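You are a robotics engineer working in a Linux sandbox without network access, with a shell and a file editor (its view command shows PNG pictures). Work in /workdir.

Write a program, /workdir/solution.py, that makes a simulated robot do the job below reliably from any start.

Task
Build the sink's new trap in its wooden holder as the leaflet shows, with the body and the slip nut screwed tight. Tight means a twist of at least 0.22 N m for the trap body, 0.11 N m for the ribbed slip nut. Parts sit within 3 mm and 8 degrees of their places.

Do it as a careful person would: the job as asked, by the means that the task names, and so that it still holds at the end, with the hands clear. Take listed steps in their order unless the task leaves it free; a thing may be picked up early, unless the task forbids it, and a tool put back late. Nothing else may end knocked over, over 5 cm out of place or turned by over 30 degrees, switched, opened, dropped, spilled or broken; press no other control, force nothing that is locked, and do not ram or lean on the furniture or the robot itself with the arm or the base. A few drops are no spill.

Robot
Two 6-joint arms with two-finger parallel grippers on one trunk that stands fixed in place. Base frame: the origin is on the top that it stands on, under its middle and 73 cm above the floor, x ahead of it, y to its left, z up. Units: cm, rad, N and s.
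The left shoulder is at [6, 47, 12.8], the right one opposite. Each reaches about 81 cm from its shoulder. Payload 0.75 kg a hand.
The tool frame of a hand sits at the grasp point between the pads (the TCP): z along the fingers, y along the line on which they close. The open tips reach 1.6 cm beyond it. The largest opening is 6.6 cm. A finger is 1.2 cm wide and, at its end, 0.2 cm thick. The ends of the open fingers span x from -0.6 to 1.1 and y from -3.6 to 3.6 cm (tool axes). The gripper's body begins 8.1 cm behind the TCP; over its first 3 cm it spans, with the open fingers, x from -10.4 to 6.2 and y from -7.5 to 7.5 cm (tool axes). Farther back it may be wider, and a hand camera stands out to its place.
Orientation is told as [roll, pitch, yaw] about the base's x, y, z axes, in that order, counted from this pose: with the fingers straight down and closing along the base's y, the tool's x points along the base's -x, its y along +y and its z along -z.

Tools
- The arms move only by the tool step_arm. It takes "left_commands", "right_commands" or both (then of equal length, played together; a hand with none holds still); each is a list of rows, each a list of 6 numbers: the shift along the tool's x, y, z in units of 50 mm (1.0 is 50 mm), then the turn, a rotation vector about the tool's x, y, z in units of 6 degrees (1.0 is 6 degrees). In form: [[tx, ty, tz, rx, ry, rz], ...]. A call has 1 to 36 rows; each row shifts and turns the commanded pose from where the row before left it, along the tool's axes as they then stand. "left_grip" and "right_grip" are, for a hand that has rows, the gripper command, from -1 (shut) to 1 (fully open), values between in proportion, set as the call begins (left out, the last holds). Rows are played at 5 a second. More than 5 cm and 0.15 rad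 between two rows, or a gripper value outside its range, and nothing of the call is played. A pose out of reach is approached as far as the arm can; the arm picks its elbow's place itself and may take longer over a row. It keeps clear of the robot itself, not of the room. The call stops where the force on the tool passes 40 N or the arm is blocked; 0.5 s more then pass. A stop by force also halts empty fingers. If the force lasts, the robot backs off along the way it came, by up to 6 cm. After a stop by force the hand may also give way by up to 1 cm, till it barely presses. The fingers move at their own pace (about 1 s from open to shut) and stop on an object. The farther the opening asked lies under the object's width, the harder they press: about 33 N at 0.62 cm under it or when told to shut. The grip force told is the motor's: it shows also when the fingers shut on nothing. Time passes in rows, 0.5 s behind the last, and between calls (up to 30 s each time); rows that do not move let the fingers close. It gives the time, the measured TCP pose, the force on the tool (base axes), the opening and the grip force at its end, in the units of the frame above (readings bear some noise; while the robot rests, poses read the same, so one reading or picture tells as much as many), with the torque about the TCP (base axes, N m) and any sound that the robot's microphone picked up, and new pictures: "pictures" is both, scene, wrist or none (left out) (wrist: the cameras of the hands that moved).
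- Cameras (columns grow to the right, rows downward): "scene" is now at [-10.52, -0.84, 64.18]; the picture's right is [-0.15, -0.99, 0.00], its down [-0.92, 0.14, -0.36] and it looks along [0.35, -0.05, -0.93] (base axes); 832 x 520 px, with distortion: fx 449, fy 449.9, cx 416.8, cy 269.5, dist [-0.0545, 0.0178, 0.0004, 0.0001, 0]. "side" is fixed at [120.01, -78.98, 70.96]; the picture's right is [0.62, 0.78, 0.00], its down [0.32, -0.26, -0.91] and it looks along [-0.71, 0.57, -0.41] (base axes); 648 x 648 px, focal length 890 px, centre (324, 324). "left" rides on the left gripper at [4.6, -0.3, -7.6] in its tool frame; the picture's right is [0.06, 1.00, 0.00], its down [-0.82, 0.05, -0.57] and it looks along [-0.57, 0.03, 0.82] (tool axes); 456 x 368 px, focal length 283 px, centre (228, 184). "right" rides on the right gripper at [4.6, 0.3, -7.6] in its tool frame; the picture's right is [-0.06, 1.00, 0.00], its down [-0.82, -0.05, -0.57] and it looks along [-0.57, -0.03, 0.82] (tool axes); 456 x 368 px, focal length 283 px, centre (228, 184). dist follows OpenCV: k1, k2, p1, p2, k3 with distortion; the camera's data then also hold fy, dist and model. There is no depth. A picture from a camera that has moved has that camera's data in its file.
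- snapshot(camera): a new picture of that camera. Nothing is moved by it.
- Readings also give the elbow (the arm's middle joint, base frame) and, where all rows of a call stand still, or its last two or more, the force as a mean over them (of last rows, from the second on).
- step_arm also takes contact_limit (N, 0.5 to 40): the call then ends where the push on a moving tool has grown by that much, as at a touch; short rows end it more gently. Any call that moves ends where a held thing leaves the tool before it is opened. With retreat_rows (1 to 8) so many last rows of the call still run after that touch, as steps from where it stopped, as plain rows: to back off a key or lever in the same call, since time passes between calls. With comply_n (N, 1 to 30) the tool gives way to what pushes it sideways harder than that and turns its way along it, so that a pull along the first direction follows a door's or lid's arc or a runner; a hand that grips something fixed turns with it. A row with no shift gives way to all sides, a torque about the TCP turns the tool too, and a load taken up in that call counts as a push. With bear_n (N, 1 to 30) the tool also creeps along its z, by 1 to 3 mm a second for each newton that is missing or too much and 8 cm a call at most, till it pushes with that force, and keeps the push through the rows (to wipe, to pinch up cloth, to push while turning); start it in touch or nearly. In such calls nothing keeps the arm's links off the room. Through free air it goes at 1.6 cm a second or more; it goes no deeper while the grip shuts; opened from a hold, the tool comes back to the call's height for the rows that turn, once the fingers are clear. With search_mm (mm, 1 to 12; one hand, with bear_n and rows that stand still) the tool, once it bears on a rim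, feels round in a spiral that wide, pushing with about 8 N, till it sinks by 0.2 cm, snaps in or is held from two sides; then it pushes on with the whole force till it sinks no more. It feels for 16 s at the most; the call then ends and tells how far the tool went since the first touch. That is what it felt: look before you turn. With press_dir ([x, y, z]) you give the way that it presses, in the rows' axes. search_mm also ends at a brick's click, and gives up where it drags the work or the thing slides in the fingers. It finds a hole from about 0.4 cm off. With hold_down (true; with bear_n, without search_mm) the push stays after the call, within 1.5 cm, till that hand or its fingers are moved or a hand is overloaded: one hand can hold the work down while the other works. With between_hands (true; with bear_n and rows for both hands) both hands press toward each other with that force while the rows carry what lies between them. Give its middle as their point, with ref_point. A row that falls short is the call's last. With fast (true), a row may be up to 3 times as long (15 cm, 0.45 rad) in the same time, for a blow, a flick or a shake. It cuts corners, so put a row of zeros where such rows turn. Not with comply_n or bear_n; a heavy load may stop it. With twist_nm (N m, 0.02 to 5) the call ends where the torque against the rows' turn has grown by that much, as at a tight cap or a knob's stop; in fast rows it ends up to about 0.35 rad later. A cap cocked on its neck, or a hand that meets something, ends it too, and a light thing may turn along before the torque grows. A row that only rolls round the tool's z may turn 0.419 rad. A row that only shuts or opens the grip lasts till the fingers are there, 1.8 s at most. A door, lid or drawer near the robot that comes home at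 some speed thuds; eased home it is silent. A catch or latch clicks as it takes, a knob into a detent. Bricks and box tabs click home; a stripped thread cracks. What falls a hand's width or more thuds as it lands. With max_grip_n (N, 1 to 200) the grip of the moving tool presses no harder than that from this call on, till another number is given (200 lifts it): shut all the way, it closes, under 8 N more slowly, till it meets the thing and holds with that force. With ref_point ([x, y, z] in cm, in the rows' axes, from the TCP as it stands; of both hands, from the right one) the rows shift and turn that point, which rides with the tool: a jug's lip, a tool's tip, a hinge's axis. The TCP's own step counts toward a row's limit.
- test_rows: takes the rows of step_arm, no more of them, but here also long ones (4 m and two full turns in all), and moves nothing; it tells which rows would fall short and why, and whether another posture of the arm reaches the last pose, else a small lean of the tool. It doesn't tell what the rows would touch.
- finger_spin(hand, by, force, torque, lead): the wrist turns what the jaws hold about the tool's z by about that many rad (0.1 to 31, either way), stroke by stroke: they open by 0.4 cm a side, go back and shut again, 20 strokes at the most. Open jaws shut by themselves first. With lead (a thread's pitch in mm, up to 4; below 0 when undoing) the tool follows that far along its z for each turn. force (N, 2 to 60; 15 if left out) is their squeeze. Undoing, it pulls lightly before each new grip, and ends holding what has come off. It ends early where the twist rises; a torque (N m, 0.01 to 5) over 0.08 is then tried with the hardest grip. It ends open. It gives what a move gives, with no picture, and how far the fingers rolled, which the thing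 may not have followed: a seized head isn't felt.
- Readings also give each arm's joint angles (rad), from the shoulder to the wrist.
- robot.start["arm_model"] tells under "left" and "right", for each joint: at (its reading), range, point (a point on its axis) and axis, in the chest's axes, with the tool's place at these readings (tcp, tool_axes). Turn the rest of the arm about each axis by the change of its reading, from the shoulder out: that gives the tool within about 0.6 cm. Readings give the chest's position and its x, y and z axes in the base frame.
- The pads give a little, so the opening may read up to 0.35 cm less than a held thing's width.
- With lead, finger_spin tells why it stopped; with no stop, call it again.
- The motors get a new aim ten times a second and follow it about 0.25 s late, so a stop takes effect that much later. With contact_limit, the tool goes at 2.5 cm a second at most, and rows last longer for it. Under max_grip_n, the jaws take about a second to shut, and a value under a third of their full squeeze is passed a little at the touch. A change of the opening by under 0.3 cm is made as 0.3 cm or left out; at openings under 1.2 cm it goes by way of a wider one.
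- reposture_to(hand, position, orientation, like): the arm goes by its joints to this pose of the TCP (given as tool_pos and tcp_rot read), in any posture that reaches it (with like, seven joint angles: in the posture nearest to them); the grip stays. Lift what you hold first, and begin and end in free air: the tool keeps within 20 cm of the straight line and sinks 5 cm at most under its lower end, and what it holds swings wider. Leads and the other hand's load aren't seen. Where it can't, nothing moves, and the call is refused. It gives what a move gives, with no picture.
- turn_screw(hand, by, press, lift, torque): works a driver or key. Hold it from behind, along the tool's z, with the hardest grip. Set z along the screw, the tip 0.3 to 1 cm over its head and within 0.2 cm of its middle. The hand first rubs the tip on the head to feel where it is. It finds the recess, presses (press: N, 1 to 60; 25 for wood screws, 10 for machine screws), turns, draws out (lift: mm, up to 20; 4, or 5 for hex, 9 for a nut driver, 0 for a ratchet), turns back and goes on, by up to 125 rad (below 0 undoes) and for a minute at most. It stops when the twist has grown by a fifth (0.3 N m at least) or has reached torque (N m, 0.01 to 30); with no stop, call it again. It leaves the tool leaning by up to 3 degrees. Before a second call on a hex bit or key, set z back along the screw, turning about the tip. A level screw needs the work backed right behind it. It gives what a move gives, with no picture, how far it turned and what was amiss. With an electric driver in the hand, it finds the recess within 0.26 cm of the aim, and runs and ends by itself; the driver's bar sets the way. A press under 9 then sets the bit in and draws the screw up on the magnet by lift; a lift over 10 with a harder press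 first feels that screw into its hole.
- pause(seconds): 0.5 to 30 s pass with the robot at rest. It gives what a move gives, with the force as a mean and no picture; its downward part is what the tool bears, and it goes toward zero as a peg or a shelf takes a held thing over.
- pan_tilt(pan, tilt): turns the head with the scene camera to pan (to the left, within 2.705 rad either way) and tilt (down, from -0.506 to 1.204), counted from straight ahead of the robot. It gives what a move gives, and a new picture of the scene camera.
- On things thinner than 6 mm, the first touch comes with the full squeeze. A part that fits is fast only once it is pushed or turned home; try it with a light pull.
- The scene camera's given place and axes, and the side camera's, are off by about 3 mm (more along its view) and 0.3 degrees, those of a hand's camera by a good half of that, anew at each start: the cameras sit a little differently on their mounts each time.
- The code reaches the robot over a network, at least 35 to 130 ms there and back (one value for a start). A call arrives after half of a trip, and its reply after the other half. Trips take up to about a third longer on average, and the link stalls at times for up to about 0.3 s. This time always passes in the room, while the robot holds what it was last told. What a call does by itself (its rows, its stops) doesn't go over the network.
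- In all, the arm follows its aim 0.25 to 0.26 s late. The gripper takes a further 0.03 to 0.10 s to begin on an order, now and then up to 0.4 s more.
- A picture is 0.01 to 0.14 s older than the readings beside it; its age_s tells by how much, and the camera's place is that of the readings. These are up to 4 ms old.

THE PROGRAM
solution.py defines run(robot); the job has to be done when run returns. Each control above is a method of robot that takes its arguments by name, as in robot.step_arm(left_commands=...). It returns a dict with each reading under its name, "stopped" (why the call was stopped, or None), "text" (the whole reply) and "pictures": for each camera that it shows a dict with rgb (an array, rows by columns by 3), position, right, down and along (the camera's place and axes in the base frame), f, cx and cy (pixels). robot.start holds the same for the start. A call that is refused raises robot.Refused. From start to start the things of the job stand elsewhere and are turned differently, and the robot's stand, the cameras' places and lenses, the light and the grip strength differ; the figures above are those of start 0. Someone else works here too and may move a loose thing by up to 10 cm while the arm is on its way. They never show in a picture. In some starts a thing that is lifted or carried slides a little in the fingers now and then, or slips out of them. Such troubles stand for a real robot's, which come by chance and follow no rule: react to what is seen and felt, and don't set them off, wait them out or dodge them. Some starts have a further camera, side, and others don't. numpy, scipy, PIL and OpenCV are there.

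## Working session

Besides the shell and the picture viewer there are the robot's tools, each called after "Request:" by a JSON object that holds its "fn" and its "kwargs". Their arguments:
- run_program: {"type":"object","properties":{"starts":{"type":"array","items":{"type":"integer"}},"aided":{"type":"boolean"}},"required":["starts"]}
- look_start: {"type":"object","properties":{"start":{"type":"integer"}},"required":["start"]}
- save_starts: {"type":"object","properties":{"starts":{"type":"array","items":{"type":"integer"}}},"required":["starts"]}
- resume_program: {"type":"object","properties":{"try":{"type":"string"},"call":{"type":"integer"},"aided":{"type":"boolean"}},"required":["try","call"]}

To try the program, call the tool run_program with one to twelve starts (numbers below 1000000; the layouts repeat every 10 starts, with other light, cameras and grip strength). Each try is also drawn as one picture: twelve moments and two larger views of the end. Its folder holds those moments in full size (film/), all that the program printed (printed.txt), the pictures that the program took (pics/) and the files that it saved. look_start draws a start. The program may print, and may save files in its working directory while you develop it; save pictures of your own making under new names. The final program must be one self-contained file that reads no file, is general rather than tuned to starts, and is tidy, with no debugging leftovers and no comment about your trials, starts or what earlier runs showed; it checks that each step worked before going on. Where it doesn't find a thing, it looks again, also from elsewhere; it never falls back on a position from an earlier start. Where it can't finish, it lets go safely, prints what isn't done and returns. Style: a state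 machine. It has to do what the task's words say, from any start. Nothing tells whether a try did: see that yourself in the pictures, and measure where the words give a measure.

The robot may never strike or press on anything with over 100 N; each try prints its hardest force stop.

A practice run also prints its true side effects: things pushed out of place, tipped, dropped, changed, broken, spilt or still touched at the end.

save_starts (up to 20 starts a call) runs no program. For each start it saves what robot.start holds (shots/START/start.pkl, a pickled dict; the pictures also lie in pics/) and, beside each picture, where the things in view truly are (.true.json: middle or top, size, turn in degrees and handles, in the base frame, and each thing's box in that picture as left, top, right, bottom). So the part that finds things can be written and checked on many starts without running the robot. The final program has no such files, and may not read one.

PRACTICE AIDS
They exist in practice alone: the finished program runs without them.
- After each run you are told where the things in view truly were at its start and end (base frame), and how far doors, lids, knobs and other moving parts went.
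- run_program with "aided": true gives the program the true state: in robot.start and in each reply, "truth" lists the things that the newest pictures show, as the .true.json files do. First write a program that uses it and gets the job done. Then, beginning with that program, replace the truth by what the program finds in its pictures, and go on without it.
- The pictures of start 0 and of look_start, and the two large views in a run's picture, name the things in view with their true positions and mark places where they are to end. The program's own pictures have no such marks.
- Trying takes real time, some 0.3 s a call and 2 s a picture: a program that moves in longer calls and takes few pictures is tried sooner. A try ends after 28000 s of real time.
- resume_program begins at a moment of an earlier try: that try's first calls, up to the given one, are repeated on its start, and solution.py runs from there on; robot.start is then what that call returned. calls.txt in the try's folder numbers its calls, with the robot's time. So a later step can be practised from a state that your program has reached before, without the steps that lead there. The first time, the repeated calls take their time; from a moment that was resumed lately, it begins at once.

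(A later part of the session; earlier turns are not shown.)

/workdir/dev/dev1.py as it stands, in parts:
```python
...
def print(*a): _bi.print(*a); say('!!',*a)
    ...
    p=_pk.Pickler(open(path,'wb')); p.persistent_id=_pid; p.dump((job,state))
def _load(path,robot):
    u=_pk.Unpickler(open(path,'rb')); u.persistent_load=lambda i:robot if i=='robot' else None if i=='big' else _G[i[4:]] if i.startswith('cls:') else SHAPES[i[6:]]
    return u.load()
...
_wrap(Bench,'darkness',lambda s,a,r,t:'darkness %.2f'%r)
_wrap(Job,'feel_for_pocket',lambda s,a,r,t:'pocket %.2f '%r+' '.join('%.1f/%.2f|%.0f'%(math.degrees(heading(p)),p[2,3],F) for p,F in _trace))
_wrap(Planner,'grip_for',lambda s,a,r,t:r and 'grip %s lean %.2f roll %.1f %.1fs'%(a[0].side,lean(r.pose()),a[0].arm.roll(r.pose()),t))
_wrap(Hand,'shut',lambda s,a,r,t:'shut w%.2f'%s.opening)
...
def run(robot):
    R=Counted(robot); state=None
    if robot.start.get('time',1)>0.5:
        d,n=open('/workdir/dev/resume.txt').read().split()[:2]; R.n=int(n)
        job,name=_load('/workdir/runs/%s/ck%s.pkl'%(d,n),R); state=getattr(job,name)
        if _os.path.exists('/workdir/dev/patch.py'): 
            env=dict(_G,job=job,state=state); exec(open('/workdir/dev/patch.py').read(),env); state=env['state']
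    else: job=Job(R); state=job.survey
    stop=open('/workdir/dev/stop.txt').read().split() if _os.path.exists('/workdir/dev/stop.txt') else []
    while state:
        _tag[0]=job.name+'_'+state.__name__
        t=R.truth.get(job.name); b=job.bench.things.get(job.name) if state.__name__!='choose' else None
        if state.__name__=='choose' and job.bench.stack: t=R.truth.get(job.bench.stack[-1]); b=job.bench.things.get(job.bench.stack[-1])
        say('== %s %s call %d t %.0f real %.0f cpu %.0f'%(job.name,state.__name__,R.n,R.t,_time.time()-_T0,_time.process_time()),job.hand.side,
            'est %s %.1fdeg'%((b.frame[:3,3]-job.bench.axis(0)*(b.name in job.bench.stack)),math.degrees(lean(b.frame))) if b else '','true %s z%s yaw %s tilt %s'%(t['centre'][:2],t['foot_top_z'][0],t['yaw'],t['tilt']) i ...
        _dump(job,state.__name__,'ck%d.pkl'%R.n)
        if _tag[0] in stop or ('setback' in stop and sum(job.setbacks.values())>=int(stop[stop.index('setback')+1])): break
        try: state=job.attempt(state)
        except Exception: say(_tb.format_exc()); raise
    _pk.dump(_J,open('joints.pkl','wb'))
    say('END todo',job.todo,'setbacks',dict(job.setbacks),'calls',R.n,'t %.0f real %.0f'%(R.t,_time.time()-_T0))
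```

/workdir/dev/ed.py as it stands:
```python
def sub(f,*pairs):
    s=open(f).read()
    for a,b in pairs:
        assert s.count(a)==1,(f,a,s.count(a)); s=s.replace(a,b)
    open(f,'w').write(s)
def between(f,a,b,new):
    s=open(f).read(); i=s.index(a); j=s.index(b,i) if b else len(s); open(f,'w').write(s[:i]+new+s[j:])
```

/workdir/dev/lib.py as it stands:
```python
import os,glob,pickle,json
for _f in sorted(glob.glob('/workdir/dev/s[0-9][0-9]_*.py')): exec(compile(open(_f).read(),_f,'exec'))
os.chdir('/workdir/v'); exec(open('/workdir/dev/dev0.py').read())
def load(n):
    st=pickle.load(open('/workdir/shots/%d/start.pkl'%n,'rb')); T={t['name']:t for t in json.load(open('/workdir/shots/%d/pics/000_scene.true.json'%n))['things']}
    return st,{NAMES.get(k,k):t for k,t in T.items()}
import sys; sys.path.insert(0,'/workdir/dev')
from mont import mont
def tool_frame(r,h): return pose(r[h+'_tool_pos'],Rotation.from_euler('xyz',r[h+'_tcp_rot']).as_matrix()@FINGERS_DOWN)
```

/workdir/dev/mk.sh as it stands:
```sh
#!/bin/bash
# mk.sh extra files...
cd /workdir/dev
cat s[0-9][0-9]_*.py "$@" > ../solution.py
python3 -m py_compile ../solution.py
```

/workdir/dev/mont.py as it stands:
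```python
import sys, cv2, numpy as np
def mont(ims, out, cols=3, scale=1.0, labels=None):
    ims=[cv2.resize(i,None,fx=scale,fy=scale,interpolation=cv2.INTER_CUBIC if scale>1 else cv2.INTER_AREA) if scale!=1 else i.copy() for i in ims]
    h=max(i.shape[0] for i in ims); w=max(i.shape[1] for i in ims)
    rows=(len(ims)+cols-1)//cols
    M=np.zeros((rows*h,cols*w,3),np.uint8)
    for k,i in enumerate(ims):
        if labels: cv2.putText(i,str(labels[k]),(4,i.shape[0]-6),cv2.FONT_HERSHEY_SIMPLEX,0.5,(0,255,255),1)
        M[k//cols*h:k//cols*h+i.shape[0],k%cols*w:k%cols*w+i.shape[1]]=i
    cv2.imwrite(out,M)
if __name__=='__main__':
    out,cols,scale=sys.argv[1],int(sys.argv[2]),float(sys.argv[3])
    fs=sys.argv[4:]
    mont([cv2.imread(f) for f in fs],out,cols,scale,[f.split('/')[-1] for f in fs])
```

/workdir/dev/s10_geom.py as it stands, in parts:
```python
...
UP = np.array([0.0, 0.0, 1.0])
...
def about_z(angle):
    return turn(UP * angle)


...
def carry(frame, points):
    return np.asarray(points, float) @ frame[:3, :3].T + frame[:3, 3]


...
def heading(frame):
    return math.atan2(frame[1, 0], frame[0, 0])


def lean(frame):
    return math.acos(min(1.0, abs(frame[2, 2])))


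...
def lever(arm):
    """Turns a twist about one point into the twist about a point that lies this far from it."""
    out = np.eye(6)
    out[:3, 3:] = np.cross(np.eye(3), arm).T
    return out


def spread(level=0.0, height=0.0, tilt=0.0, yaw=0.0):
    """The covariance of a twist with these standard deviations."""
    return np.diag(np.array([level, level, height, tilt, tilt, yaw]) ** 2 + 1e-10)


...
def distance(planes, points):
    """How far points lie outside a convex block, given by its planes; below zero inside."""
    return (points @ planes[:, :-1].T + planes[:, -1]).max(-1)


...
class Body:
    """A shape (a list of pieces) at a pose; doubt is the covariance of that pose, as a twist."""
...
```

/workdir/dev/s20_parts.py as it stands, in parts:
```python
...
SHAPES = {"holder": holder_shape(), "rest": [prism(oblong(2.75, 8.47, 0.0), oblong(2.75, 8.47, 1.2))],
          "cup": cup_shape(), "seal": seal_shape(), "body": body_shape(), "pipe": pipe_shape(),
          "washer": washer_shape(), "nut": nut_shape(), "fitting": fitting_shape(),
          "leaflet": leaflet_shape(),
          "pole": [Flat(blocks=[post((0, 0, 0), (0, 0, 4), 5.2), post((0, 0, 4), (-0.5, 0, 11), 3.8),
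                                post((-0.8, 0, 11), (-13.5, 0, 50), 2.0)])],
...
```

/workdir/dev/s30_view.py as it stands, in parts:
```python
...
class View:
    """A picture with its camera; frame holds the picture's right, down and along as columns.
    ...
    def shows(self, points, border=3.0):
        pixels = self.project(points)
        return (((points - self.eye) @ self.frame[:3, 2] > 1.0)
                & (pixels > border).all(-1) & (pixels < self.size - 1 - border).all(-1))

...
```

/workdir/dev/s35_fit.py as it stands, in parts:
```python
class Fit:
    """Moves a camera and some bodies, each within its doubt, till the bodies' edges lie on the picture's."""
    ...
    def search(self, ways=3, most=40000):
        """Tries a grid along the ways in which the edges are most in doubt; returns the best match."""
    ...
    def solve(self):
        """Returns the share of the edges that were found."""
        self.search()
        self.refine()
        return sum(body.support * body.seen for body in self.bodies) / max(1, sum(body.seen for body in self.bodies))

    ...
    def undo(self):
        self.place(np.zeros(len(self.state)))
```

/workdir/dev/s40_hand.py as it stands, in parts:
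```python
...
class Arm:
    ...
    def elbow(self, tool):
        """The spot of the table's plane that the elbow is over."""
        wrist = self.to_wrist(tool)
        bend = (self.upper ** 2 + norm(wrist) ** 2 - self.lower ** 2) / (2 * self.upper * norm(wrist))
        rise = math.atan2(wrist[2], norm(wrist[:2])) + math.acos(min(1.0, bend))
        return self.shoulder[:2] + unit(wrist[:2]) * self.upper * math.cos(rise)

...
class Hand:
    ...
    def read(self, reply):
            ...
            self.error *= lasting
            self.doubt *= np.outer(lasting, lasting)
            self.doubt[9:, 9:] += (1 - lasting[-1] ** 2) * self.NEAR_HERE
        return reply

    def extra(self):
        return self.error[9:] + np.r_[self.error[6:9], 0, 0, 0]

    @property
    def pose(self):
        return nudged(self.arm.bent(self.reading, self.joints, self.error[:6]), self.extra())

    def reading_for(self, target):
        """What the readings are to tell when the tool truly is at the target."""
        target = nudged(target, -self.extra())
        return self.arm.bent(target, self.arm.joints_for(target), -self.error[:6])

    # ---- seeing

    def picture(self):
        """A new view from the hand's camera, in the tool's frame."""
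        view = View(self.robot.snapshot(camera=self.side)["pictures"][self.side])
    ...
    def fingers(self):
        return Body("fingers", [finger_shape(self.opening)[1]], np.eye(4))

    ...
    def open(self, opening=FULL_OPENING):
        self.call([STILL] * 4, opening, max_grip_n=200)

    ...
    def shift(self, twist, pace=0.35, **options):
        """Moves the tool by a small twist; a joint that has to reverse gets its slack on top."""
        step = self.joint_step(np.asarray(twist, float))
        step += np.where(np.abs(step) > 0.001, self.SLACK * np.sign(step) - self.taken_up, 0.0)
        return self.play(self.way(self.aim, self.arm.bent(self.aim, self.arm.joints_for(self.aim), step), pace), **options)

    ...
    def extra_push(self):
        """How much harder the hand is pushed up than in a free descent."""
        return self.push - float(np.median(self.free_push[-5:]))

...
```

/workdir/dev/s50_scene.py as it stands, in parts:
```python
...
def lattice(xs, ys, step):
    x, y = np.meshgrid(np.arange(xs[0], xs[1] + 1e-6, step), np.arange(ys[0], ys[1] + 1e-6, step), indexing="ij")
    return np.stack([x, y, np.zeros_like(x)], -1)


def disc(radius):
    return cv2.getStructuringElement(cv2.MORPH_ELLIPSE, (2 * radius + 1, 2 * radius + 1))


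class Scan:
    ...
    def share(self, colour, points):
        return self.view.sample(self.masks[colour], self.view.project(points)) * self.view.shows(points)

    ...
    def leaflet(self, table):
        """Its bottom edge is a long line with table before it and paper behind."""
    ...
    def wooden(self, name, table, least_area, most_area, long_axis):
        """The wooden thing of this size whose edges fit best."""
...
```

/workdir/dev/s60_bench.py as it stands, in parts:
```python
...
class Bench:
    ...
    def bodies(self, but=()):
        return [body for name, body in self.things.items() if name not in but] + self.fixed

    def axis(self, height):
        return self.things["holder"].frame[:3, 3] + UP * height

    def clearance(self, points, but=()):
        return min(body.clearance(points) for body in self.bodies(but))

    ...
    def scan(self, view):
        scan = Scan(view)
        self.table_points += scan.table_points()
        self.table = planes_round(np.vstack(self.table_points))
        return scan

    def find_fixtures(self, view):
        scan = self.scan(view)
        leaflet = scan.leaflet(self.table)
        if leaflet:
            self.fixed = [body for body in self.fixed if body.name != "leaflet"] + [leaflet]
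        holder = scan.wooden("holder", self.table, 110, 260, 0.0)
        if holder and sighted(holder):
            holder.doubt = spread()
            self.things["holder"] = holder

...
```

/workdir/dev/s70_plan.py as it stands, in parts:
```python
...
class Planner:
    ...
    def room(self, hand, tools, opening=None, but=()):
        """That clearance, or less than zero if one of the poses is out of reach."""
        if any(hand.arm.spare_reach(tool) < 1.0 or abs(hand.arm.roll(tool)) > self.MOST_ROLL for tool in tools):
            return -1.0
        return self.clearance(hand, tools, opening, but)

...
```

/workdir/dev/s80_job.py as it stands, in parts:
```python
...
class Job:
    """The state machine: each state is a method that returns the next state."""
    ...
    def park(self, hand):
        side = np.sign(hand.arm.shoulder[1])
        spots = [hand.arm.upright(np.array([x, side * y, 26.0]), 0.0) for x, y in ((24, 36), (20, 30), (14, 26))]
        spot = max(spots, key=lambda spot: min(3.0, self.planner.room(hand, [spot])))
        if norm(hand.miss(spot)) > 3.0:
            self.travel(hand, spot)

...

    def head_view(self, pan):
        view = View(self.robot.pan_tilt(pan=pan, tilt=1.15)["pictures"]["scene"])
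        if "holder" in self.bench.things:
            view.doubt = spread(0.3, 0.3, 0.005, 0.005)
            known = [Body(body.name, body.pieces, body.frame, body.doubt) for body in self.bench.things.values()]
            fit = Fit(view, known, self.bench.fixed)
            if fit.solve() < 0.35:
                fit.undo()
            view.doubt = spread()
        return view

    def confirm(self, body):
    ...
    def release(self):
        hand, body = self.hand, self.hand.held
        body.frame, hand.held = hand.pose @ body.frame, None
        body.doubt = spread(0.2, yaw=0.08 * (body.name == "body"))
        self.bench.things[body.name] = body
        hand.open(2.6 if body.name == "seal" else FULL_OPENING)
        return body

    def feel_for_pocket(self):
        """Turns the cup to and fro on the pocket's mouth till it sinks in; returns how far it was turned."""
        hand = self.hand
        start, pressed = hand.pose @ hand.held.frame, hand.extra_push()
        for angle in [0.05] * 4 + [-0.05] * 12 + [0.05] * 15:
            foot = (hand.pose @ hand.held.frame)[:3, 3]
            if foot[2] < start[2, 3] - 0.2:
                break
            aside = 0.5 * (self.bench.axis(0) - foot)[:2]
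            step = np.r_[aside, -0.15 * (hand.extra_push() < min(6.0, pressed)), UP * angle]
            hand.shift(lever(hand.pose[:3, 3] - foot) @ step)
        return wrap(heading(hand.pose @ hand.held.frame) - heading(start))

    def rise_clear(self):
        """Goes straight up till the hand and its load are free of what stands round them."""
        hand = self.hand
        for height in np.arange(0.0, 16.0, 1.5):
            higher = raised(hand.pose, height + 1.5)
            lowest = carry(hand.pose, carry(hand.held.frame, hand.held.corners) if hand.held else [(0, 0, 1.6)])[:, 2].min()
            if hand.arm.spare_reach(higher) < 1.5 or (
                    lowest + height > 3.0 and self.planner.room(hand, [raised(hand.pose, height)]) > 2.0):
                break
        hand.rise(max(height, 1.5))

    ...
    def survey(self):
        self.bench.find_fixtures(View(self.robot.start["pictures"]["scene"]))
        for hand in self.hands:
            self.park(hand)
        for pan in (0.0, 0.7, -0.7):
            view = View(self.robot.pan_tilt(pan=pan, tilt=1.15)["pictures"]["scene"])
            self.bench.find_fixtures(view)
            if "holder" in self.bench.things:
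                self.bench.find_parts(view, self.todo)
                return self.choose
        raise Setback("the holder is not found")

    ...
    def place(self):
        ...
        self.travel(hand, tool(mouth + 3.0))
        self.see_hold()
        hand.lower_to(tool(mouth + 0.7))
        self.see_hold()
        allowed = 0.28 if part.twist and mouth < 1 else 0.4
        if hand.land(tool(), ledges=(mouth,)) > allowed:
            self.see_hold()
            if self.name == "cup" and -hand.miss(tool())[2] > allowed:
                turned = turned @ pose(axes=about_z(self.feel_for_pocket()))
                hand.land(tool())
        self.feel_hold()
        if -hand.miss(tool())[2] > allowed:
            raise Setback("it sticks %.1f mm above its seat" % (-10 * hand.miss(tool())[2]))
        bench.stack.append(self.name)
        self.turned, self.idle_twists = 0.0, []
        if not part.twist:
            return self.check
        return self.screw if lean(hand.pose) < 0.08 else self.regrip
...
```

View /workdir/runs/039_start103/film.png

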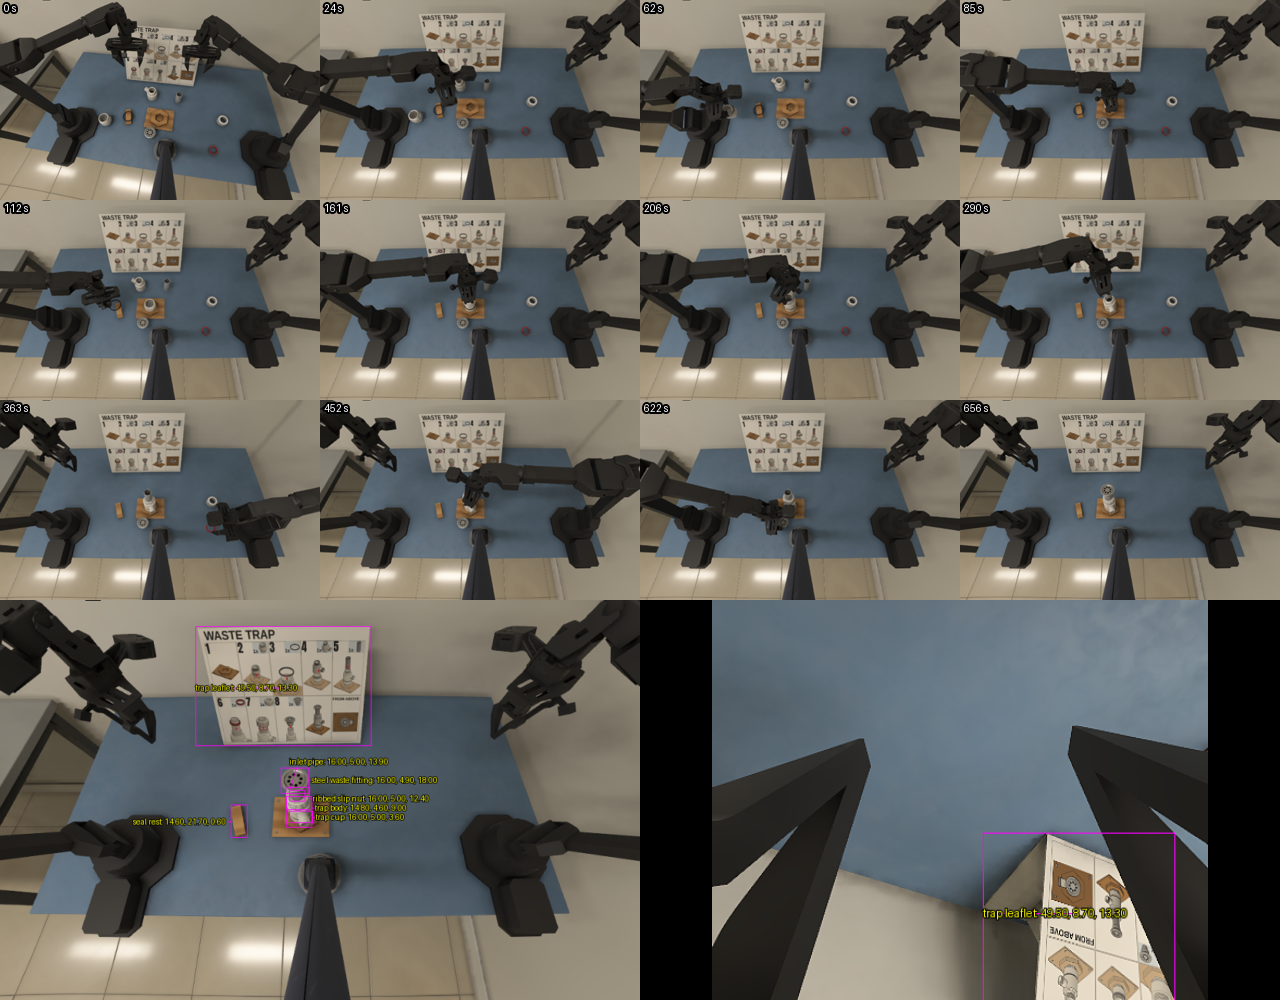

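```bash
cd /workdir/dev && cat > r5.py <<'E'
exec(open('/workdir/dev/lib.py').read())
class R:
    def test_rows(s,**k): return {}
st,T=load(100); r=R(); r.start=st; job=Job(r); b=job.bench; P=job.planner
b.find_fixtures(View(st['pictures']['scene']))
print([(x.name,x.frame[:3,3],heading(x.frame)) for x in b.bodies()])
for h in job.hands:
    print(h.pose[:3,3],P.clearance(h,[h.pose]),h.arm.elbow(h.pose),st[h.side+'_elbow'])
E
python3 r5.py
```

```text
[('holder', array([  8.69, -10.12,  -0.  ]), 1.573623612965956), ('pole', array([0., 0., 0.]), 0.0), ('arm foot', array([ 6.01, 46.99,  0.  ]), 0.0), ('arm foot', array([  6.01, -47.01,   0.  ]), 0.0), ('leaflet', array([ 10., -13.,   0.]), 0.5759586531581288)]
[32.38 14.07 21.22] 4.0 [13.9  37.15] [13.89, 37.1, 40.7]
[ 32.07 -14.78  27.21] -0.8458886603582485 [ 13.89 -37.27] [13.9, -37.31, 40.68]
```

View /workdir/shots/100/pics/000_scene.png

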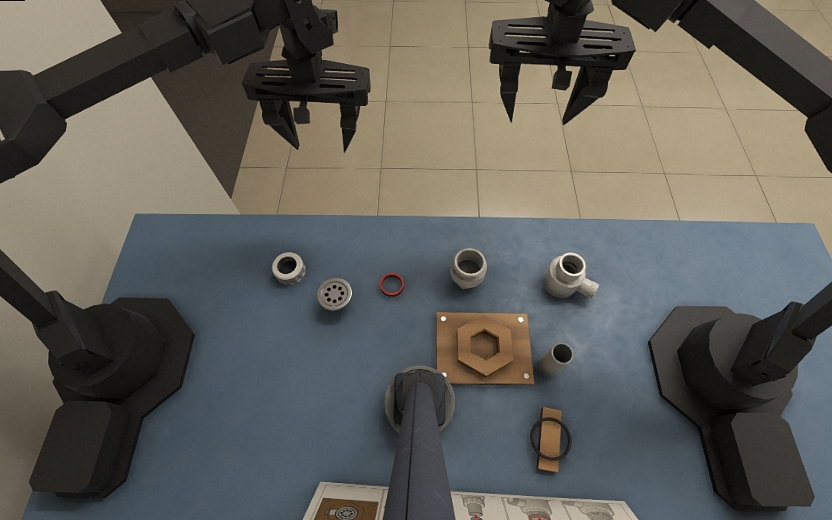

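```bash
cd /workdir/dev && cat > /tmp/e.py <<'E'
exec(open('ed.py').read())
between('s50_scene.py','    def leaflet(self, table):','    def wooden(','''    def leaflet(self, table):
        """Its bottom edge is a long line with table before it and a broad sheet of paper behind."""
        blue = self.share("table", self.GRID)
        sheet = ((self.share("paper", self.GRID) > 0.5) | ~self.view.shows(self.GRID)).astype(np.uint8)
        sheet = cv2.morphologyEx(cv2.morphologyEx(sheet, cv2.MORPH_CLOSE, disc(1)), cv2.MORPH_OPEN, disc(8))
        paper = sheet * self.share("paper", self.GRID) * (distance(table, self.GRID[..., :2]) < -2) - blue
        best = Body("leaflet", SHAPES["leaflet"], pose())
        for yaw in np.radians(np.arange(0, 360, 3)):
            along, across, _ = np.moveaxis(lattice((-22, 22), (-22, 22), self.STEP) @ about_z(yaw), -1, 0)
            strips = [(np.abs(along - side) < 1.25) & (np.abs(across) < 21) for side in (1.25, -1.25)]
            behind, before = (cv2.filter2D(mask.astype(np.float32), -1, strip / strip.sum())
                              for mask, strip in zip((paper, blue), strips))
            score = behind * before * (self.GRID @ about_z(yaw)[:, 0] > 0)
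            if score.max() > best.support:
                best.support, best.frame = score.max(), pose(self.GRID.reshape(-1, 3)[score.argmax()], about_z(yaw))
        return best

''')
E
cp s50_scene.py /tmp/s50_old.py; python3 /tmp/e.py; cat > r6.py <<'E'
exec(open('/workdir/dev/lib.py').read())
class R: pass
def loadpic(p):
    d=json.load(open(p.replace('.png','.json'))); d['rgb']=cv2.imread(p)[:,:,::-1]; return d
st,T=load(0)
items=[(n,load(n)[0]['pictures']['scene']) for n in list(range(50))+[100]]
for p in sorted(glob.glob('/workdir/runs/03[6-9]*/pics/00[1-4]_scene.png')):
    print(p, json.load(open(p.replace('.png','.json'))).keys()); break
for n,pic in sorted(items,key=lambda x:x[0]%10):
    r=R(); r.start=st; b=Job(r).bench; s=b.scan(View(pic)); L=s.leaflet(b.table)
    print(n,L.frame[:2,3],round(math.degrees(heading(L.frame))),'%.2f'%L.support,end=' | ' if n<40 else '\n')
E
python3 r6.py; ls /workdir/runs/039_start106/pics | head -5; cat /workdir/runs/039_start106/pics/*scene.json | head -c 900
```

```text
/workdir/runs/037_start1/pics/004_scene.png dict_keys(['position', 'right', 'down', 'along', 'f', 'cx', 'cy', 'fy', 'dist', 'model', 'age_s'])
0 [-12.  -9.] 177 0.34 | 10 [-12.   -8.5] 177 0.32 | 20 [-11.5  -8.5] 177 0.29 | 30 [-11.5  -8. ] 177 0.34 | 40 [-11.5  -9. ] 177 0.37
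100 [-14. -27.] 174 0.04
1 [28. 14.] 0 0.98 | 11 [28.5 14.5] 0 0.99 | 21 [28. 14.] 0 0.95 | 31 [28. 14.] 0 0.98 | 41 [28. 15.] 0 0.98
2 [31.5 12.5] 3 0.86 | 12 [31.5 13. ] 3 0.85 | 22 [31. 12.] 3 0.83 | 32 [31.5 12.5] 3 0.86 | 42 [31.5 12. ] 3 0.85
3 [40.   9.5] 0 0.97 | 13 [40.  9.] 0 0.96 | 23 [39.5  9. ] 0 0.95 | 33 [40.   8.5] 0 0.98 | 43 [39.5  9. ] 0 0.97
4 [30. -3.] 0 0.90 | 14 [30.  -2.5] 0 0.93 | 24 [30. -2.] 0 0.92 | 34 [30.5 -3. ] 0 0.94 | 44 [29.5 -2.5] 0 0.93
5 [29.5 14. ] 0 0.83 | 15 [30. 14.] 0 0.86 | 25 [30. 14.] 0 0.86 | 35 [29.  13.5] 0 0.84 | 45 [29.  13.5] 0 0.87
6 [-10.5  10. ] 177 0.33 | 16 [-14.  23.] -168 0.28 | 26 [-13.  22.] -168 0.29 | 36 [-15.5  26. ] -162 0.28 | 46 [-14.   21.5] -165 0.27
7 [-9.   5.5] -174 0.44 | 17 [-7.5  3.5] -174 0.43 | 27 [-8.5  5. ] -174 0.47 | 37 [-9.   2.5] -177 0.35 | 47 [-8.5  3. ] -174 0.44
8 [38.5  0.5] 3 0.86 | 18 [39.5  1. ] 3 0.86 | 28 [39.  1.] 3 0.87 | 38 [38.5  1.5] 3 0.84 | 48 [39.5  2.5] 3 0.87
9 [ -7. -11.] -177 0.43 | 19 [ -7.5 -10.5] -177 0.60 | 29 [ -8.  -10.5] -177 0.41 | 39 [ -8.  -10.5] -177 0.04 | 49 [ -7. -14.] -177 0.47
000_left.json
000_left.png
000_right.json
000_right.png
000_scene.json
{"position": [-10.29, 1.97, 64.58], "right": [0.3273, -0.9449, 0.0], "down": [-0.8581, -0.2972, -0.4186], "along": [0.3956, 0.137, -0.9082], "f": 445.2, "cx": 416.8, "cy": 269.5, "fy": 446.1, "dist": [-0.0545, 0.0178, 0.0004, 0.0001, 0], "model": "radial", "age_s": 0.131}{"position": [-10.05, 0.0, 64.5], "right": [0.0009, -1.0, 0.0], "down": [-0.9134, -0.0008, -0.407], "along": [0.407, 0.0004, -0.9134], "f": 445.2, "cx": 416.8, "cy": 269.5, "fy": 446.1, "dist": [-0.0545, 0.0178, 0.0004, 0.0001, 0], "model": "radial", "age_s": 0.124}
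```

```bash
cd /workdir/dev && cat > /tmp/e.py <<'E'
exec(open('ed.py').read())
sub('s60_bench.py',
("""        if leaflet:
            self.fixed""","""        if leaflet.support > max([0.2] + [body.support for body in self.fixed]):
            self.fixed"""))
sub('s80_job.py',
("""        self.bench.find_fixtures(View(self.robot.start["pictures"]["scene"]))
        for hand in self.hands:
            self.park(hand)
        for pan in (0.0, 0.7, -0.7):
            view = View(self.robot.pan_tilt(pan=pan, tilt=1.15)["pictures"]["scene"])
""","""        self.bench.find_fixtures(self.head_picture(0.0))
        for hand in self.hands:
            self.park(hand)
        for pan in (0.0, 0.7, -0.7):
            view = self.head_picture(pan)
"""),
("""    def head_view(self, pan):
        view = View(self.robot.pan_tilt(pan=pan, tilt=1.15)["pictures"]["scene"])
        if "holder" in self.bench.things:
            view.doubt = spread(0.3, 0.3, 0.005, 0.005)
            known = [Body(body.name, body.pieces, body.frame, body.doubt) for body in self.bench.things.values()]
            fit = Fit(view, known, self.bench.fixed)
            if fit.solve() < 0.35:
                fit.undo()
            view.doubt = spread()
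        return view
""","""    def head_picture(self, pan):
        return View(self.robot.pan_tilt(pan=pan, tilt=1.2)["pictures"]["scene"])

    def head_view(self, pan):
        \"\"\"A picture from the head, brought into line with what is known.\"\"\"
        view = self.head_picture(pan)
        view.doubt = spread(0.3, 0.3, 0.005, 0.005)
        known = [Body(body.name, body.pieces, body.frame, body.doubt) for body in self.bench.things.values()]
        fit = Fit(view, known, self.bench.fixed)
        if fit.solve() < 0.35:
            fit.undo()
        view.doubt = spread()
        return view
"""))
E
python3 /tmp/e.py; ./mk.sh dev0.py dev1.py; cd ../runs; grep -h "pocket\|^ *land\|yaw" 039_start10[35]/log.txt | grep -v "==" | cut -c1-260; grep -h "cup.*==\|== cup" 039_start10[356]/log.txt | cut -c1-200
```

```text
      yaw True 32.9
      land (0.3 0.0 17.9|3) (0.8 -0.3 15.6|1) (0.8 0.0 13.1|1) (0.3 -0.3 10.8|1) (0.0 -0.2 7.7|2) (-0.3 -0.3 5.9|1) (-0.1 0.2 2.8|1) (-0.3 0.1 1.5|1) (-0.2 0.1 0.7|4) (0.1 -0.0 0.6|10)
      land (-0.4 0.1 7.5|3) (-0.4 -0.3 5.4|2) (-0.6 -0.0 1.9|1) (-0.2 -0.5 0.6|5) (0.9 -0.9 0.2|9)
      land (-0.7 0.2 6.6|-1) (-0.6 -1.2 4.4|1) (0.7 -2.0 3.2|2) (1.2 -1.0 1.4|8) (1.2 -1.0 1.3|10)
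      land (-0.6 -1.3 28.4|2) (-0.6 -0.3 24.3|1) (-0.6 0.3 20.9|3) (-0.4 -0.3 19.6|2) (-0.3 -0.1 17.6|2) (0.7 0.0 15.9|2) (0.8 0.1 10.3|2) (0.5 -0.1 4.6|2) (0.3 -0.1 2.4|2) (0.1 0.5 0.8|6) (0.6 -0.8 0.5|8)
      land (-0.2 -0.1 46.1|2) (0.1 -0.8 39.7|1) (0.2 -0.3 36.4|2) (-0.0 -0.7 37.9|-1) (-0.9 0.4 33.5|1) (-0.1 0.6 27.9|2) (0.1 0.1 21.8|2) (0.1 0.1 17.7|2) (0.2 -0.1 11.6|2) (0.3 -0.1 6.5|2) (0.2 -0.5 3.7|2) (0.4 -0.1 0.6|2) (0.7 1.0 0.6|6) (0.6 1.6 0.3|7)
      land (0.4 0.5 44.1|1) (0.5 0.3 39.6|1) (-0.6 -0.7 32.5|1) (-0.5 -0.1 29.9|0) (-0.3 0.3 26.0|2) (-0.6 0.4 22.4|1) (-0.9 0.7 17.3|2) (0.6 -0.3 12.0|1) (0.1 0.7 9.3|2) (-0.6 -0.9 2.4|2) (-0.6 -0.6 1.9|1) (-0.6 0.5 0.2|5) (-0.3 0.9 0.1|4) (-0.1 1.0 0.3|6)
      land (0.2 0.5 21.5|1) (-0.8 -0.2 20.2|2) (-1.1 -0.1 16.8|2) (0.6 0.3 14.5|1) (0.7 0.8 11.2|0) (-0.3 -0.0 10.1|2) (-0.3 -0.6 8.8|3) (-1.1 -1.0 3.4|2) (-0.6 -0.4 -0.0|3) (0.4 -1.8 -0.3|7)
      yaw True 19.5
      land (0.1 0.3 19.9|1) (0.2 0.2 18.2|1) (-0.0 0.9 15.2|1) (-1.2 -0.2 12.4|0) (-0.4 -0.5 11.1|3) (-0.1 -0.5 8.3|1) (-0.1 0.2 3.3|0) (0.0 0.3 0.7|4) (0.0 -0.0 0.6|9)
      land (0.2 0.2 4.6|2) (0.3 -0.2 2.8|2) (-0.1 0.5 -0.1|4) (-0.4 0.1 -0.2|8)
      land (-0.5 -0.3 7.0|2) (-0.6 -0.1 3.8|1) (-0.6 0.4 1.3|4) (-0.5 -0.2 1.3|7)
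      land (0.4 0.0 26.2|1) (0.5 0.3 24.1|2) (0.5 -0.2 22.4|2) (-0.1 -0.4 20.3|1) (0.1 -0.4 18.8|1) (-0.1 -0.3 15.2|2) (-0.3 0.4 9.1|2) (-0.5 0.5 4.3|3) (-0.3 0.3 2.5|2) (-0.2 0.1 0.9|2) (-0.2 -0.7 0.6|8)
      land (-0.5 0.1 45.1|2) (-0.4 -0.1 40.1|2) (-0.0 -0.8 33.3|3) (0.1 0.8 28.3|3) (0.1 0.3 23.8|2) (-0.1 0.2 17.5|2) (0.3 -1.1 12.1|3) (0.3 0.8 5.8|2) (-0.7 0.5 3.8|2) (0.7 -0.8 1.4|2) (-0.1 -1.3 1.1|4) (-0.2 -1.7 -0.3|6) (-0.1 -2.2 -0.4|7) (0.0 -2.0 -1.0|7)
      land (0.4 -0.3 39.0|2) (0.2 -0.5 33.6|2) (0.4 -0.0 30.0|2) (0.4 -0.4 25.5|1) (0.3 0.2 21.9|3) (0.4 -0.3 17.7|2) (-0.1 -0.4 13.2|1) (-0.1 0.1 9.6|2) (-0.1 -1.1 4.0|2) (0.0 -0.4 0.2|1) (-0.2 0.5 0.3|3) (0.4 1.6 0.1|5) (0.2 2.6 0.2|6) (0.6 3.9 0.3|10)
      land (0.7 -0.2 16.3|2) (-0.5 -0.4 13.8|2) (-0.5 -0.1 11.2|2) (-0.6 0.2 8.3|1) (-0.6 0.3 1.8|2) (-0.5 0.7 0.1|5) (-0.5 0.9 0.1|4) (-0.4 1.0 0.2|6) (-0.4 1.0 0.2|7)
== cup survey call 0 t 0 real 0 cpu 0 left  
== cup choose call 3 t 8 real 23 cpu 11 left  true [10.3, 32.3] z0.0 yaw 32.0 tilt 0
== cup pick call 14 t 35 real 45 cpu 14 left est [10.19 32.38  0.  ] 0.0deg true [10.3, 32.3] z0.0 yaw 32.0 tilt 0
== cup place call 32 t 62 real 71 cpu 15 left  true [10.5, 32.3] z6.3 yaw 32.0 tilt 0
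== cup check call 52 t 83 real 103 cpu 16 left  true [16.0, 5.0] z0.6 yaw 29.0 tilt 0
== cup survey call 0 t 0 real 0 cpu 1 left  
== cup choose call 3 t 9 real 25 cpu 13 left  true [9.6, 21.5] z0.0 yaw -162.0 tilt 0
== cup pick call 14 t 37 real 46 cpu 15 left est [ 9.97 21.42 -0.  ] 0.0deg true [9.6, 21.5] z0.0 yaw -162.0 tilt 0
== cup place call 32 t 63 real 73 cpu 17 left  true [9.5, 21.5] z6.4 yaw -162.0 tilt 0
== cup check call 49 t 82 real 102 cpu 18 left  true [16.0, 5.0] z0.6 yaw -151.0 tilt 0
== cup survey call 0 t 0 real 0 cpu 1 left  
== cup choose call 3 t 10 real 24 cpu 10 left  true [22.9, -7.6] z0.0 yaw -85.0 tilt 0
== cup pick call 14 t 32 real 44 cpu 12 right est [22.85 -7.56 -0.  ] 0.0deg true [22.9, -7.6] z0.0 yaw -85.0 tilt 0
== cup place call 33 t 57 real 70 cpu 14 right  true [23.0, -7.2] z6.3 yaw -92.0 tilt 0
== cup recover call 55 t 80 real 109 cpu 15 right  true [8.9, 10.1] z1.1 yaw -27.0 tilt 2
== cup place call 56 t 82 real 111 cpu 15 right  true [9.0, 10.2] z4.0 yaw -26.0 tilt 1
== cup check call 83 t 108 real 149 cpu 15 right  true [9.0, 10.0] z0.6 yaw -27.0 tilt 1
```

```bash
cd /workdir/dev && cat > r7.py <<'E'
exec(open('/workdir/dev/lib.py').read())
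src=open('/workdir/dev/dev1.py').read(); _G=globals(); import re
exec(src[src.index('def _load'):src.index('_look=')])
for d in sorted(glob.glob('/workdir/runs/0[2-9]*')):
    if not os.path.exists(d+'/log.txt'): continue
    L=open(d+'/log.txt').read().split('\n')
    for name in ('cup','body','nut'):
        a=[l for l in L if l.startswith('== %s pick'%name)]; b=[l for l in L if l.startswith('== %s place'%name)]
        if a and b and 'yaw' in a[0] and 'yaw' in b[0]:
            n=re.search(r'call (\d+)',b[0]).group(1)
            try: job,_=_load(d+'/ck%s.pkl'%n,None)
            except Exception as e: print(d,e); continue
            y0,y1=[float(re.search(r'yaw (\S+)',x[0]).group(1)) for x in (a,b)]
            P=job.hand.pose; t=math.degrees(math.atan2(P[1,1],P[0,1]))
            print(d[-14:],name,'before %.1f after %.1f turn %.0f'%((y0-t)%60,(y1-t)%60,y1-y0),'w %.2f'%job.hand.opening,'lean %.2f'%lean(P))
E
python3 r7.py | sort -k2,2 -k4,4n
```

```text
uns/026_start4 body before 11.8 after 11.8 turn 0 w 3.97 lean 0.04
s/039_start103 body before 20.9 after 20.9 turn 0 w 3.94 lean 0.01
uns/037_start1 body before 37.7 after 37.7 turn 0 w 3.96 lean 0.02
s/039_start106 body before 40.6 after 39.6 turn -1 w 4.01 lean 0.35
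s/039_start105 body before 50.9 after 50.9 turn 0 w 4.03 lean 0.00
uns/038_start2 body before 58.4 after 58.4 turn 0 w 3.94 lean 0.01
uns/037_start2 body before 58.8 after 58.8 turn 0 w 3.94 lean 0.04
uns/026_start4 cup before 1.1 after 0.1 turn -1 w 5.67 lean 0.04
s/039_start103 cup before 15.9 after 15.9 turn 0 w 5.64 lean 0.01
uns/038_start2 cup before 22.5 after 30.5 turn 8 w 5.59 lean 0.01
uns/037_start2 cup before 22.6 after 31.6 turn 9 w 5.59 lean 0.04
s/039_start105 cup before 38.4 after 38.4 turn 0 w 5.66 lean 0.00
s/039_start106 cup before 58.2 after 51.2 turn -7 w 5.61 lean 0.17
uns/037_start1 cup before 59.2 after 59.2 turn 0 w 5.61 lean 0.03
uns/038_start2 nut before 8.3 after 7.3 turn -1 w 5.08 lean 0.49
s/039_start103 nut before 12.1 after 11.1 turn -1 w 5.08 lean 0.34
s/039_start106 nut before 17.2 after 17.2 turn 0 w 5.07 lean 0.01
uns/026_start4 nut before 26.0 after 26.0 turn 0 w 5.02 lean 0.02
uns/037_start1 nut before 40.6 after 40.6 turn 0 w 5.07 lean 0.04
s/039_start105 nut before 52.5 after 52.5 turn 0 w 5.09 lean 0.33
```

```bash
cd /workdir/dev && cat > /tmp/e.py <<'E'
exec(open('ed.py').read())
between('s80_job.py','    def feel_for_pocket(self):','    def rise_clear(','''    def feel_for_pocket(self):
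        """Turns the cup to and fro on the pocket's mouth till it sinks in, and so learns how it is turned in the fingers."""
        hand = self.hand
        start = hand.load
        for angle in [0.05] * 4 + [-0.05] * 12 + [0.05] * 15:
            step = np.r_[0.5 * (self.bench.axis(0) - hand.load[:3, 3])[:2], 0.0, UP * angle]
            hand.shift(lever(hand.pose[:3, 3] - hand.load[:3, 3]) @ step)
            for _ in range(4):
                if hand.load[2, 3] < start[2, 3] - 0.25:
                    hand.held.frame = hand.held.frame @ pose(axes=about_z(heading(start) - heading(hand.load) - 0.3 * angle))
                    return
                if hand.extra_push() < 4.0:
                    hand.shift([0, 0, -0.15, 0, 0, 0])

''')
sub('s80_job.py',
("""                turned = turned @ pose(axes=about_z(self.feel_for_pocket()))
""","""                self.feel_for_pocket()
"""),
("foot = (hand.pose @ hand.held.frame)[:3, 3]\n            stopped","foot = hand.load[:3, 3]\n            stopped"),
("carry(hand.pose, carry(hand.held.frame, hand.held.corners) if hand.held else [(0, 0, 1.6)])","(carry(hand.load, hand.held.corners) if hand.held else carry(hand.pose, [(0, 0, 1.6)]))"),
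("body.frame, hand.held = hand.pose @ body.frame, None","body.frame, hand.held = hand.load, None"))
sub('s40_hand.py',("""    def reading_for(self""","""    @property
    def load(self):
        \"\"\"The held part's pose in the room.\"\"\"
        return self.pose @ self.held.frame

    def reading_for(self"""))
sub('dev1.py',("'pocket %.2f '%r+","'pocket '+"))
E
python3 /tmp/e.py; ./mk.sh dev0.py dev1.py; cd ../runs; grep -h "look.*\[" 039_start10[356]/log.txt | sed 's/\].*at/ at/; s/\]\].*/]/' | awk '{$1="";print}' | cut -c1-75 | paste - - | head -50
```

```text
 9 l [cup 0.82/268 at [0.22 0.04 5.88] ax [ 0.1 -0.4]	 10 l [cup 0.80/266 at [0.22 0.03 5.88] ax [ 0.2 -0.1]
 11 l [cup 0.80/265 at [0.22 0.03 5.88] ax [ 0.2 -0.2]	 16 l [seal 0.76/246 at [ 0.32 -2.68 1.38] ax [1.1 2.1]
 17 l [seal 0.71/245 at [ 0.32 -2.68 1.4 ] ax [0.5 2.3]	 18 l [seal 0.73/245 at [ 0.33 -2.69 1.44] ax [0.7 2.7]
 23 l [body 0.73/287 at [0.09 0.03 6.88] ax [-0.1 -0.2]	 24 l [body 0.75/288 at [0.1 0.03 6.89] ax [-0.2 -0.3]
 25 l [body 0.70/288 at [0.1 0.04 6.89] ax [-0.3 -0.3]	 33 l [pipe 0.74/155 at [1.12 0.02 6.11] ax [-9.5 -0.1]
 34 l [pipe 0.68/155 at [1.11 0.02 6.11] ax [-9.4 -0.1]	 35 l [pipe 0.65/156 at [1.14 0.02 6.1 ] ax [-9.6 -0.1]
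 43 r [washer 0.62/255 at [ 0.49 -0.01 1.61] ax [-19. -0.]	 44 r [washer 0.56/253 at [0.47 0.01 1.69] ax [-18.1 0.6]
 45 r [washer 0.60/255 at [ 0.44 -0. 1.76] ax [-17.3 0.4]	 50 r [nut 0.78/341 at [ 0.39 -0.01 2.25] ax [-19.1 0.3]
 51 r [nut 0.77/341 at [ 0.4 -0.01 2.26] ax [-19. 0.2]	 52 r [nut 0.75/341 at [ 0.4 -0.01 2.25] ax [-19.1 0.1]
 63 l [fitting 0.85/239 at [1.03 0.01 4.02] ax [-18.9 -0.1]	 64 l [fitting 0.80/239 at [1.03 0.02 4.02] ax [-18.8 -0.2]
 65 l [fitting 0.82/239 at [1.03 0.02 4.02] ax [-18.9 -0.2]	 9 l [cup 0.80/262 at [0.23 0.01 5.92] ax [ 0.3 -0. ]
 10 l [cup 0.81/260 at [0.23 0.02 5.91] ax [ 0.3 -0.1]	 11 l [cup 0.81/260 at [0.23 0.01 5.91] ax [ 0.3 -0.1]
 16 l [seal 0.68/219 at [0.34 2.7 1.45] ax [ 1.1 -1.9]	 17 l [seal 0.70/220 at [0.34 2.71 1.48] ax [ 0.7 -2. ]
 18 l [seal 0.72/222 at [0.35 2.7 1.5 ] ax [ 0.5 -2.9]	 23 l [body 0.74/267 at [0.02 0.01 6.79] ax [-0.1 0. ]
 24 l [body 0.70/267 at [0.03 0.01 6.79] ax [-0.2 0. ]	 25 l [body 0.73/266 at [0.02 0.02 6.79] ax [-0.1 -0.1]
 33 l [pipe 0.76/161 at [0.28 0.01 6.33] ax [-0. 0.1]	 34 l [pipe 0.73/161 at [ 0.29 -0. 6.33] ax [-0.1 0.1]
 35 l [pipe 0.66/161 at [0.29 0.01 6.33] ax [-0.1 0. ]	 40 l [washer 0.49/242 at [0.77 0.01 1.86] ax [-28.3 -0.3]
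 41 l [washer 0.49/242 at [0.76 0.01 1.88] ax [-28.1 0.1]	 42 l [washer 0.49/242 at [0.76 0.01 1.89] ax [-28. 0.]
 51 r [nut 0.83/335 at [ 0.47 -0.01 2.34] ax [-19.1 -0.1]	 52 r [nut 0.78/335 at [ 0.48 -0.01 2.35] ax [-19.1 0. ]
 53 r [nut 0.79/335 at [ 0.48 -0.01 2.35] ax [-19.1 -0. ]	 64 r [fitting 0.84/230 at [ 1.34 -0.02 4.08] ax [-19.3 0. ]
 65 r [fitting 0.86/225 at [ 1.27 -0.01 4.2 ] ax [-18. 0.1]	 66 r [fitting 0.88/225 at [ 1.27 -0.01 4.21] ax [-18. 0.2]
 9 r [cup 0.76/283 at [0.78 0.04 6.01] ax [-9.9 -0.6]	 10 r [cup 0.80/282 at [0.78 0.03 6.01] ax [-9.9 -0.5]
 11 r [cup 0.80/282 at [0.78 0.03 6.01] ax [-10. -0.6]	 12 r [cup 0.82/283 at [0.78 0.03 6.01] ax [-10. -0.6]
 13 r [cup 0.80/287 at [0.86 0.03 6. ] ax [-10.9 -0.6]	 14 r [cup 0.82/287 at [0.87 0.04 5.99] ax [-11. -0.6]
 15 r [cup 0.82/287 at [0.88 0.03 5.99] ax [-11.1 -0.6]	 20 r [seal 0.68/214 at [ 0.38 -2.69 1.5 ] ax [-18.8 1.3]
 21 r [seal 0.73/217 at [ 0.39 -2.71 1.59] ax [-16.9 1.5]	 22 r [seal 0.68/219 at [ 0.38 -2.71 1.6 ] ax [-16.7 1.3]
 27 r [body 0.76/280 at [ 2.05 -0.02 6.63] ax [-19.7 0.1]	 28 r [body 0.76/280 at [ 2.05 -0.02 6.63] ax [-19.7 0.1]
 29 r [body 0.76/280 at [ 2.05 -0.02 6.63] ax [-19.7 0.1]	 42 l [pipe 0.62/160 at [ 0.27 -0.02 6.47] ax [0. 0.2]
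 43 l [pipe 0.60/161 at [ 0.28 -0.03 6.46] ax [0. 0.3]	 44 l [pipe 0.59/161 at [ 0.28 -0.02 6.46] ax [-0. 0.2]
 49 l [washer 0.59/270 at [0. 0.02 1.83] ax [1.7 0.1]	 50 l [washer 0.57/270 at [0. 0.02 1.83] ax [1.5 0.1]
 51 l [washer 0.56/270 at [0. 0.02 1.82] ax [1.5 0.2]	 56 l [nut 0.76/386 at [0.07 0.01 2.27] ax [-0.1 0.2]
 57 l [nut 0.72/385 at [0.07 0.01 2.26] ax [0.1 0.1]	 58 l [nut 0.76/383 at [0.04 0.01 2.28] ax [ 0. -0.2]
 67 l [fitting 0.91/176 at [0.21 0.02 4.05] ax [ 0.5 -0.3]	 68 l [fitting 0.89/176 at [0.2 0.04 4.06] ax [ 0.6 -0.5]
 69 l [fitting 0.81/176 at [0.2 0.03 4.06] ax [ 0.6 -0.4]	
```

Request:
{"fn": "run_program", "kwargs": {"starts": [100,107,108,109], "aided": true}}

```text
start 100: the program ran to its end; ended at 625 s after 403 calls; force stops 0; side effects: none; picture: runs/041_start100/film.png
truly, at the start (base frame, cm): trap cup middle [21.3, -7.7, 3.0], turned -168.0 degrees; black seal middle [-4.6, -18.8, 1.4], turned 80.0 degrees; inlet pipe middle [6.2, -20.0, 3.8], turned -115.0 degrees; red washer middle [19.6, 4.9, 0.4], turned -85.0 degrees; steel waste fitting middle [16.3, 13.8, 2.0], turned -174.0 degrees; trap body middle [20.0, -24.9, 3.4], turned -121.0 degrees; ribbed slip nut middle [22.0, 22.8, 1.2], turned 107.0 degrees
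truly, at the end (base frame, cm): trap cup middle [9.0, -10.0, 3.6], turned -153.0 degrees; black seal middle [8.9, -10.0, 5.4], turned 161.0 degrees; inlet pipe middle [9.0, -10.0, 13.9], turned -126.0 degrees; red washer middle [9.0, -10.0, 12.8], turned -67.0 degrees; steel waste fitting middle [9.0, -10.0, 18.0], turned -154.0 degrees; trap body middle [9.2, -8.7, 9.0], turned 80.0 degrees; ribbed slip nut middle [9.0, -10.0, 12.4], turned 60.0 degrees; seal rest middle [-4.6, -18.8, 0.6], turned 79.0 degrees
body: twist 0.37 N m
nut: twist 0.36 N m

start 107: the program ran to its end; ended at 737 s after 483 calls; force stops 0; side effects: none; picture: runs/041_start107/film.png
truly, at the start (base frame, cm): trap cup middle [24.8, -27.8, 3.0], turned -67.0 degrees; black seal middle [15.0, -29.1, 1.4], turned 81.0 degrees; inlet pipe middle [16.8, -19.4, 3.8], turned -154.0 degrees; red washer middle [27.6, -0.7, 0.4], turned 39.0 degrees; steel waste fitting middle [24.6, 18.7, 2.0], turned 140.0 degrees; trap body middle [1.1, -12.8, 3.4], turned 167.0 degrees; ribbed slip nut middle [5.7, 27.2, 1.2], turned 89.0 degrees; seal rest middle [15.0, -29.1, 0.6], turned 81.0 degrees
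truly, at the end (base frame, cm): trap cup middle [14.0, -5.0, 3.6], turned -33.0 degrees; black seal middle [14.0, -5.0, 5.4], turned 170.0 degrees; inlet pipe middle [14.0, -5.0, 13.9], turned -139.0 degrees; red washer middle [14.0, -5.0, 12.8], turned 86.0 degrees; steel waste fitting middle [14.0, -5.0, 18.0], turned 128.0 degrees; trap body middle [15.3, -5.3, 9.0], turned -12.0 degrees; ribbed slip nut middle [14.0, -5.0, 12.4], turned 84.0 degrees; seal rest middle [15.0, -29.2, 0.6], turned 81.0 degrees
body: twist 0.37 N m
setback while at place (nut): it sticks 10.5 mm above its seat
setback while at place (nut): it sticks 35.4 mm above its seat
nut: twist 0.35 N m
setback while at pick (fitting): it is not where it was seen

start 108: the program ran to its end; ended at 625 s after 412 calls; force stops 0; side effects: none; picture: runs/041_start108/film.png
truly, at the start (base frame, cm): trap cup middle [3.2, -21.6, 3.0], turned 41.0 degrees; black seal middle [31.4, 8.3, 1.4], turned -106.0 degrees; inlet pipe middle [25.0, -16.0, 3.8], turned -75.0 degrees; red washer middle [19.0, -22.8, 0.4], turned -14.0 degrees; steel waste fitting middle [29.1, -25.2, 2.0], turned 151.0 degrees; trap body middle [7.1, 23.2, 3.4], turned -51.0 degrees; ribbed slip nut middle [25.1, -40.4, 1.2], turned 34.0 degrees
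truly, at the end (base frame, cm): trap cup middle [16.0, -5.0, 3.6], turned 27.0 degrees; black seal middle [16.0, -5.0, 5.4], turned 162.0 degrees; inlet pipe middle [16.0, -5.0, 13.9], turned -62.0 degrees; red washer middle [16.0, -5.0, 12.8], turned 27.0 degrees; steel waste fitting middle [16.0, -5.0, 18.0], turned -166.0 degrees; trap body middle [15.1, -4.1, 9.0], turned 133.0 degrees; ribbed slip nut middle [16.0, -5.0, 12.4], turned 51.0 degrees; seal rest middle [31.3, 8.3, 0.6], turned -106.0 degrees
body: twist 0.38 N m
nut: twist 0.38 N m

start 109: the program ran to its end; ended at 681 s after 444 calls; force stops 0; side effects: none; picture: runs/041_start109/film.png
truly, at the start (base frame, cm): trap cup middle [24.7, -25.4, 3.0], turned 0.0 degrees; black seal middle [4.7, -25.9, 1.4], turned 51.0 degrees; inlet pipe middle [19.0, 20.2, 3.8], turned 0.0 degrees; red washer middle [8.5, 23.0, 0.4], turned -15.0 degrees; steel waste fitting middle [30.2, -7.6, 2.0], turned -149.0 degrees; trap body middle [31.3, -46.4, 3.4], turned 48.0 degrees; ribbed slip nut middle [28.1, 11.0, 1.2], turned -150.0 degrees; seal rest middle [4.7, -25.9, 0.6], turned 51.0 degrees
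truly, at the end (base frame, cm): trap cup middle [14.0, -5.0, 3.6], turned 27.0 degrees; black seal middle [14.0, -5.0, 5.4], turned -12.0 degrees; inlet pipe middle [14.0, -5.0, 13.9], turned -10.0 degrees; red washer middle [14.0, -5.0, 12.8], turned -28.0 degrees; steel waste fitting middle [14.0, -5.1, 18.0], turned -128.0 degrees; trap body middle [14.4, -6.2, 9.0], turned -71.0 degrees; ribbed slip nut middle [14.0, -5.0, 12.4], turned 177.0 degrees; seal rest middle [4.7, -26.0, 0.6], turned 51.0 degrees
body: twist 0.39 N m
setback while at pick (pipe): it is not where it was seen
setback while at find (pipe): it is not found
nut: twist 0.34 N m
```

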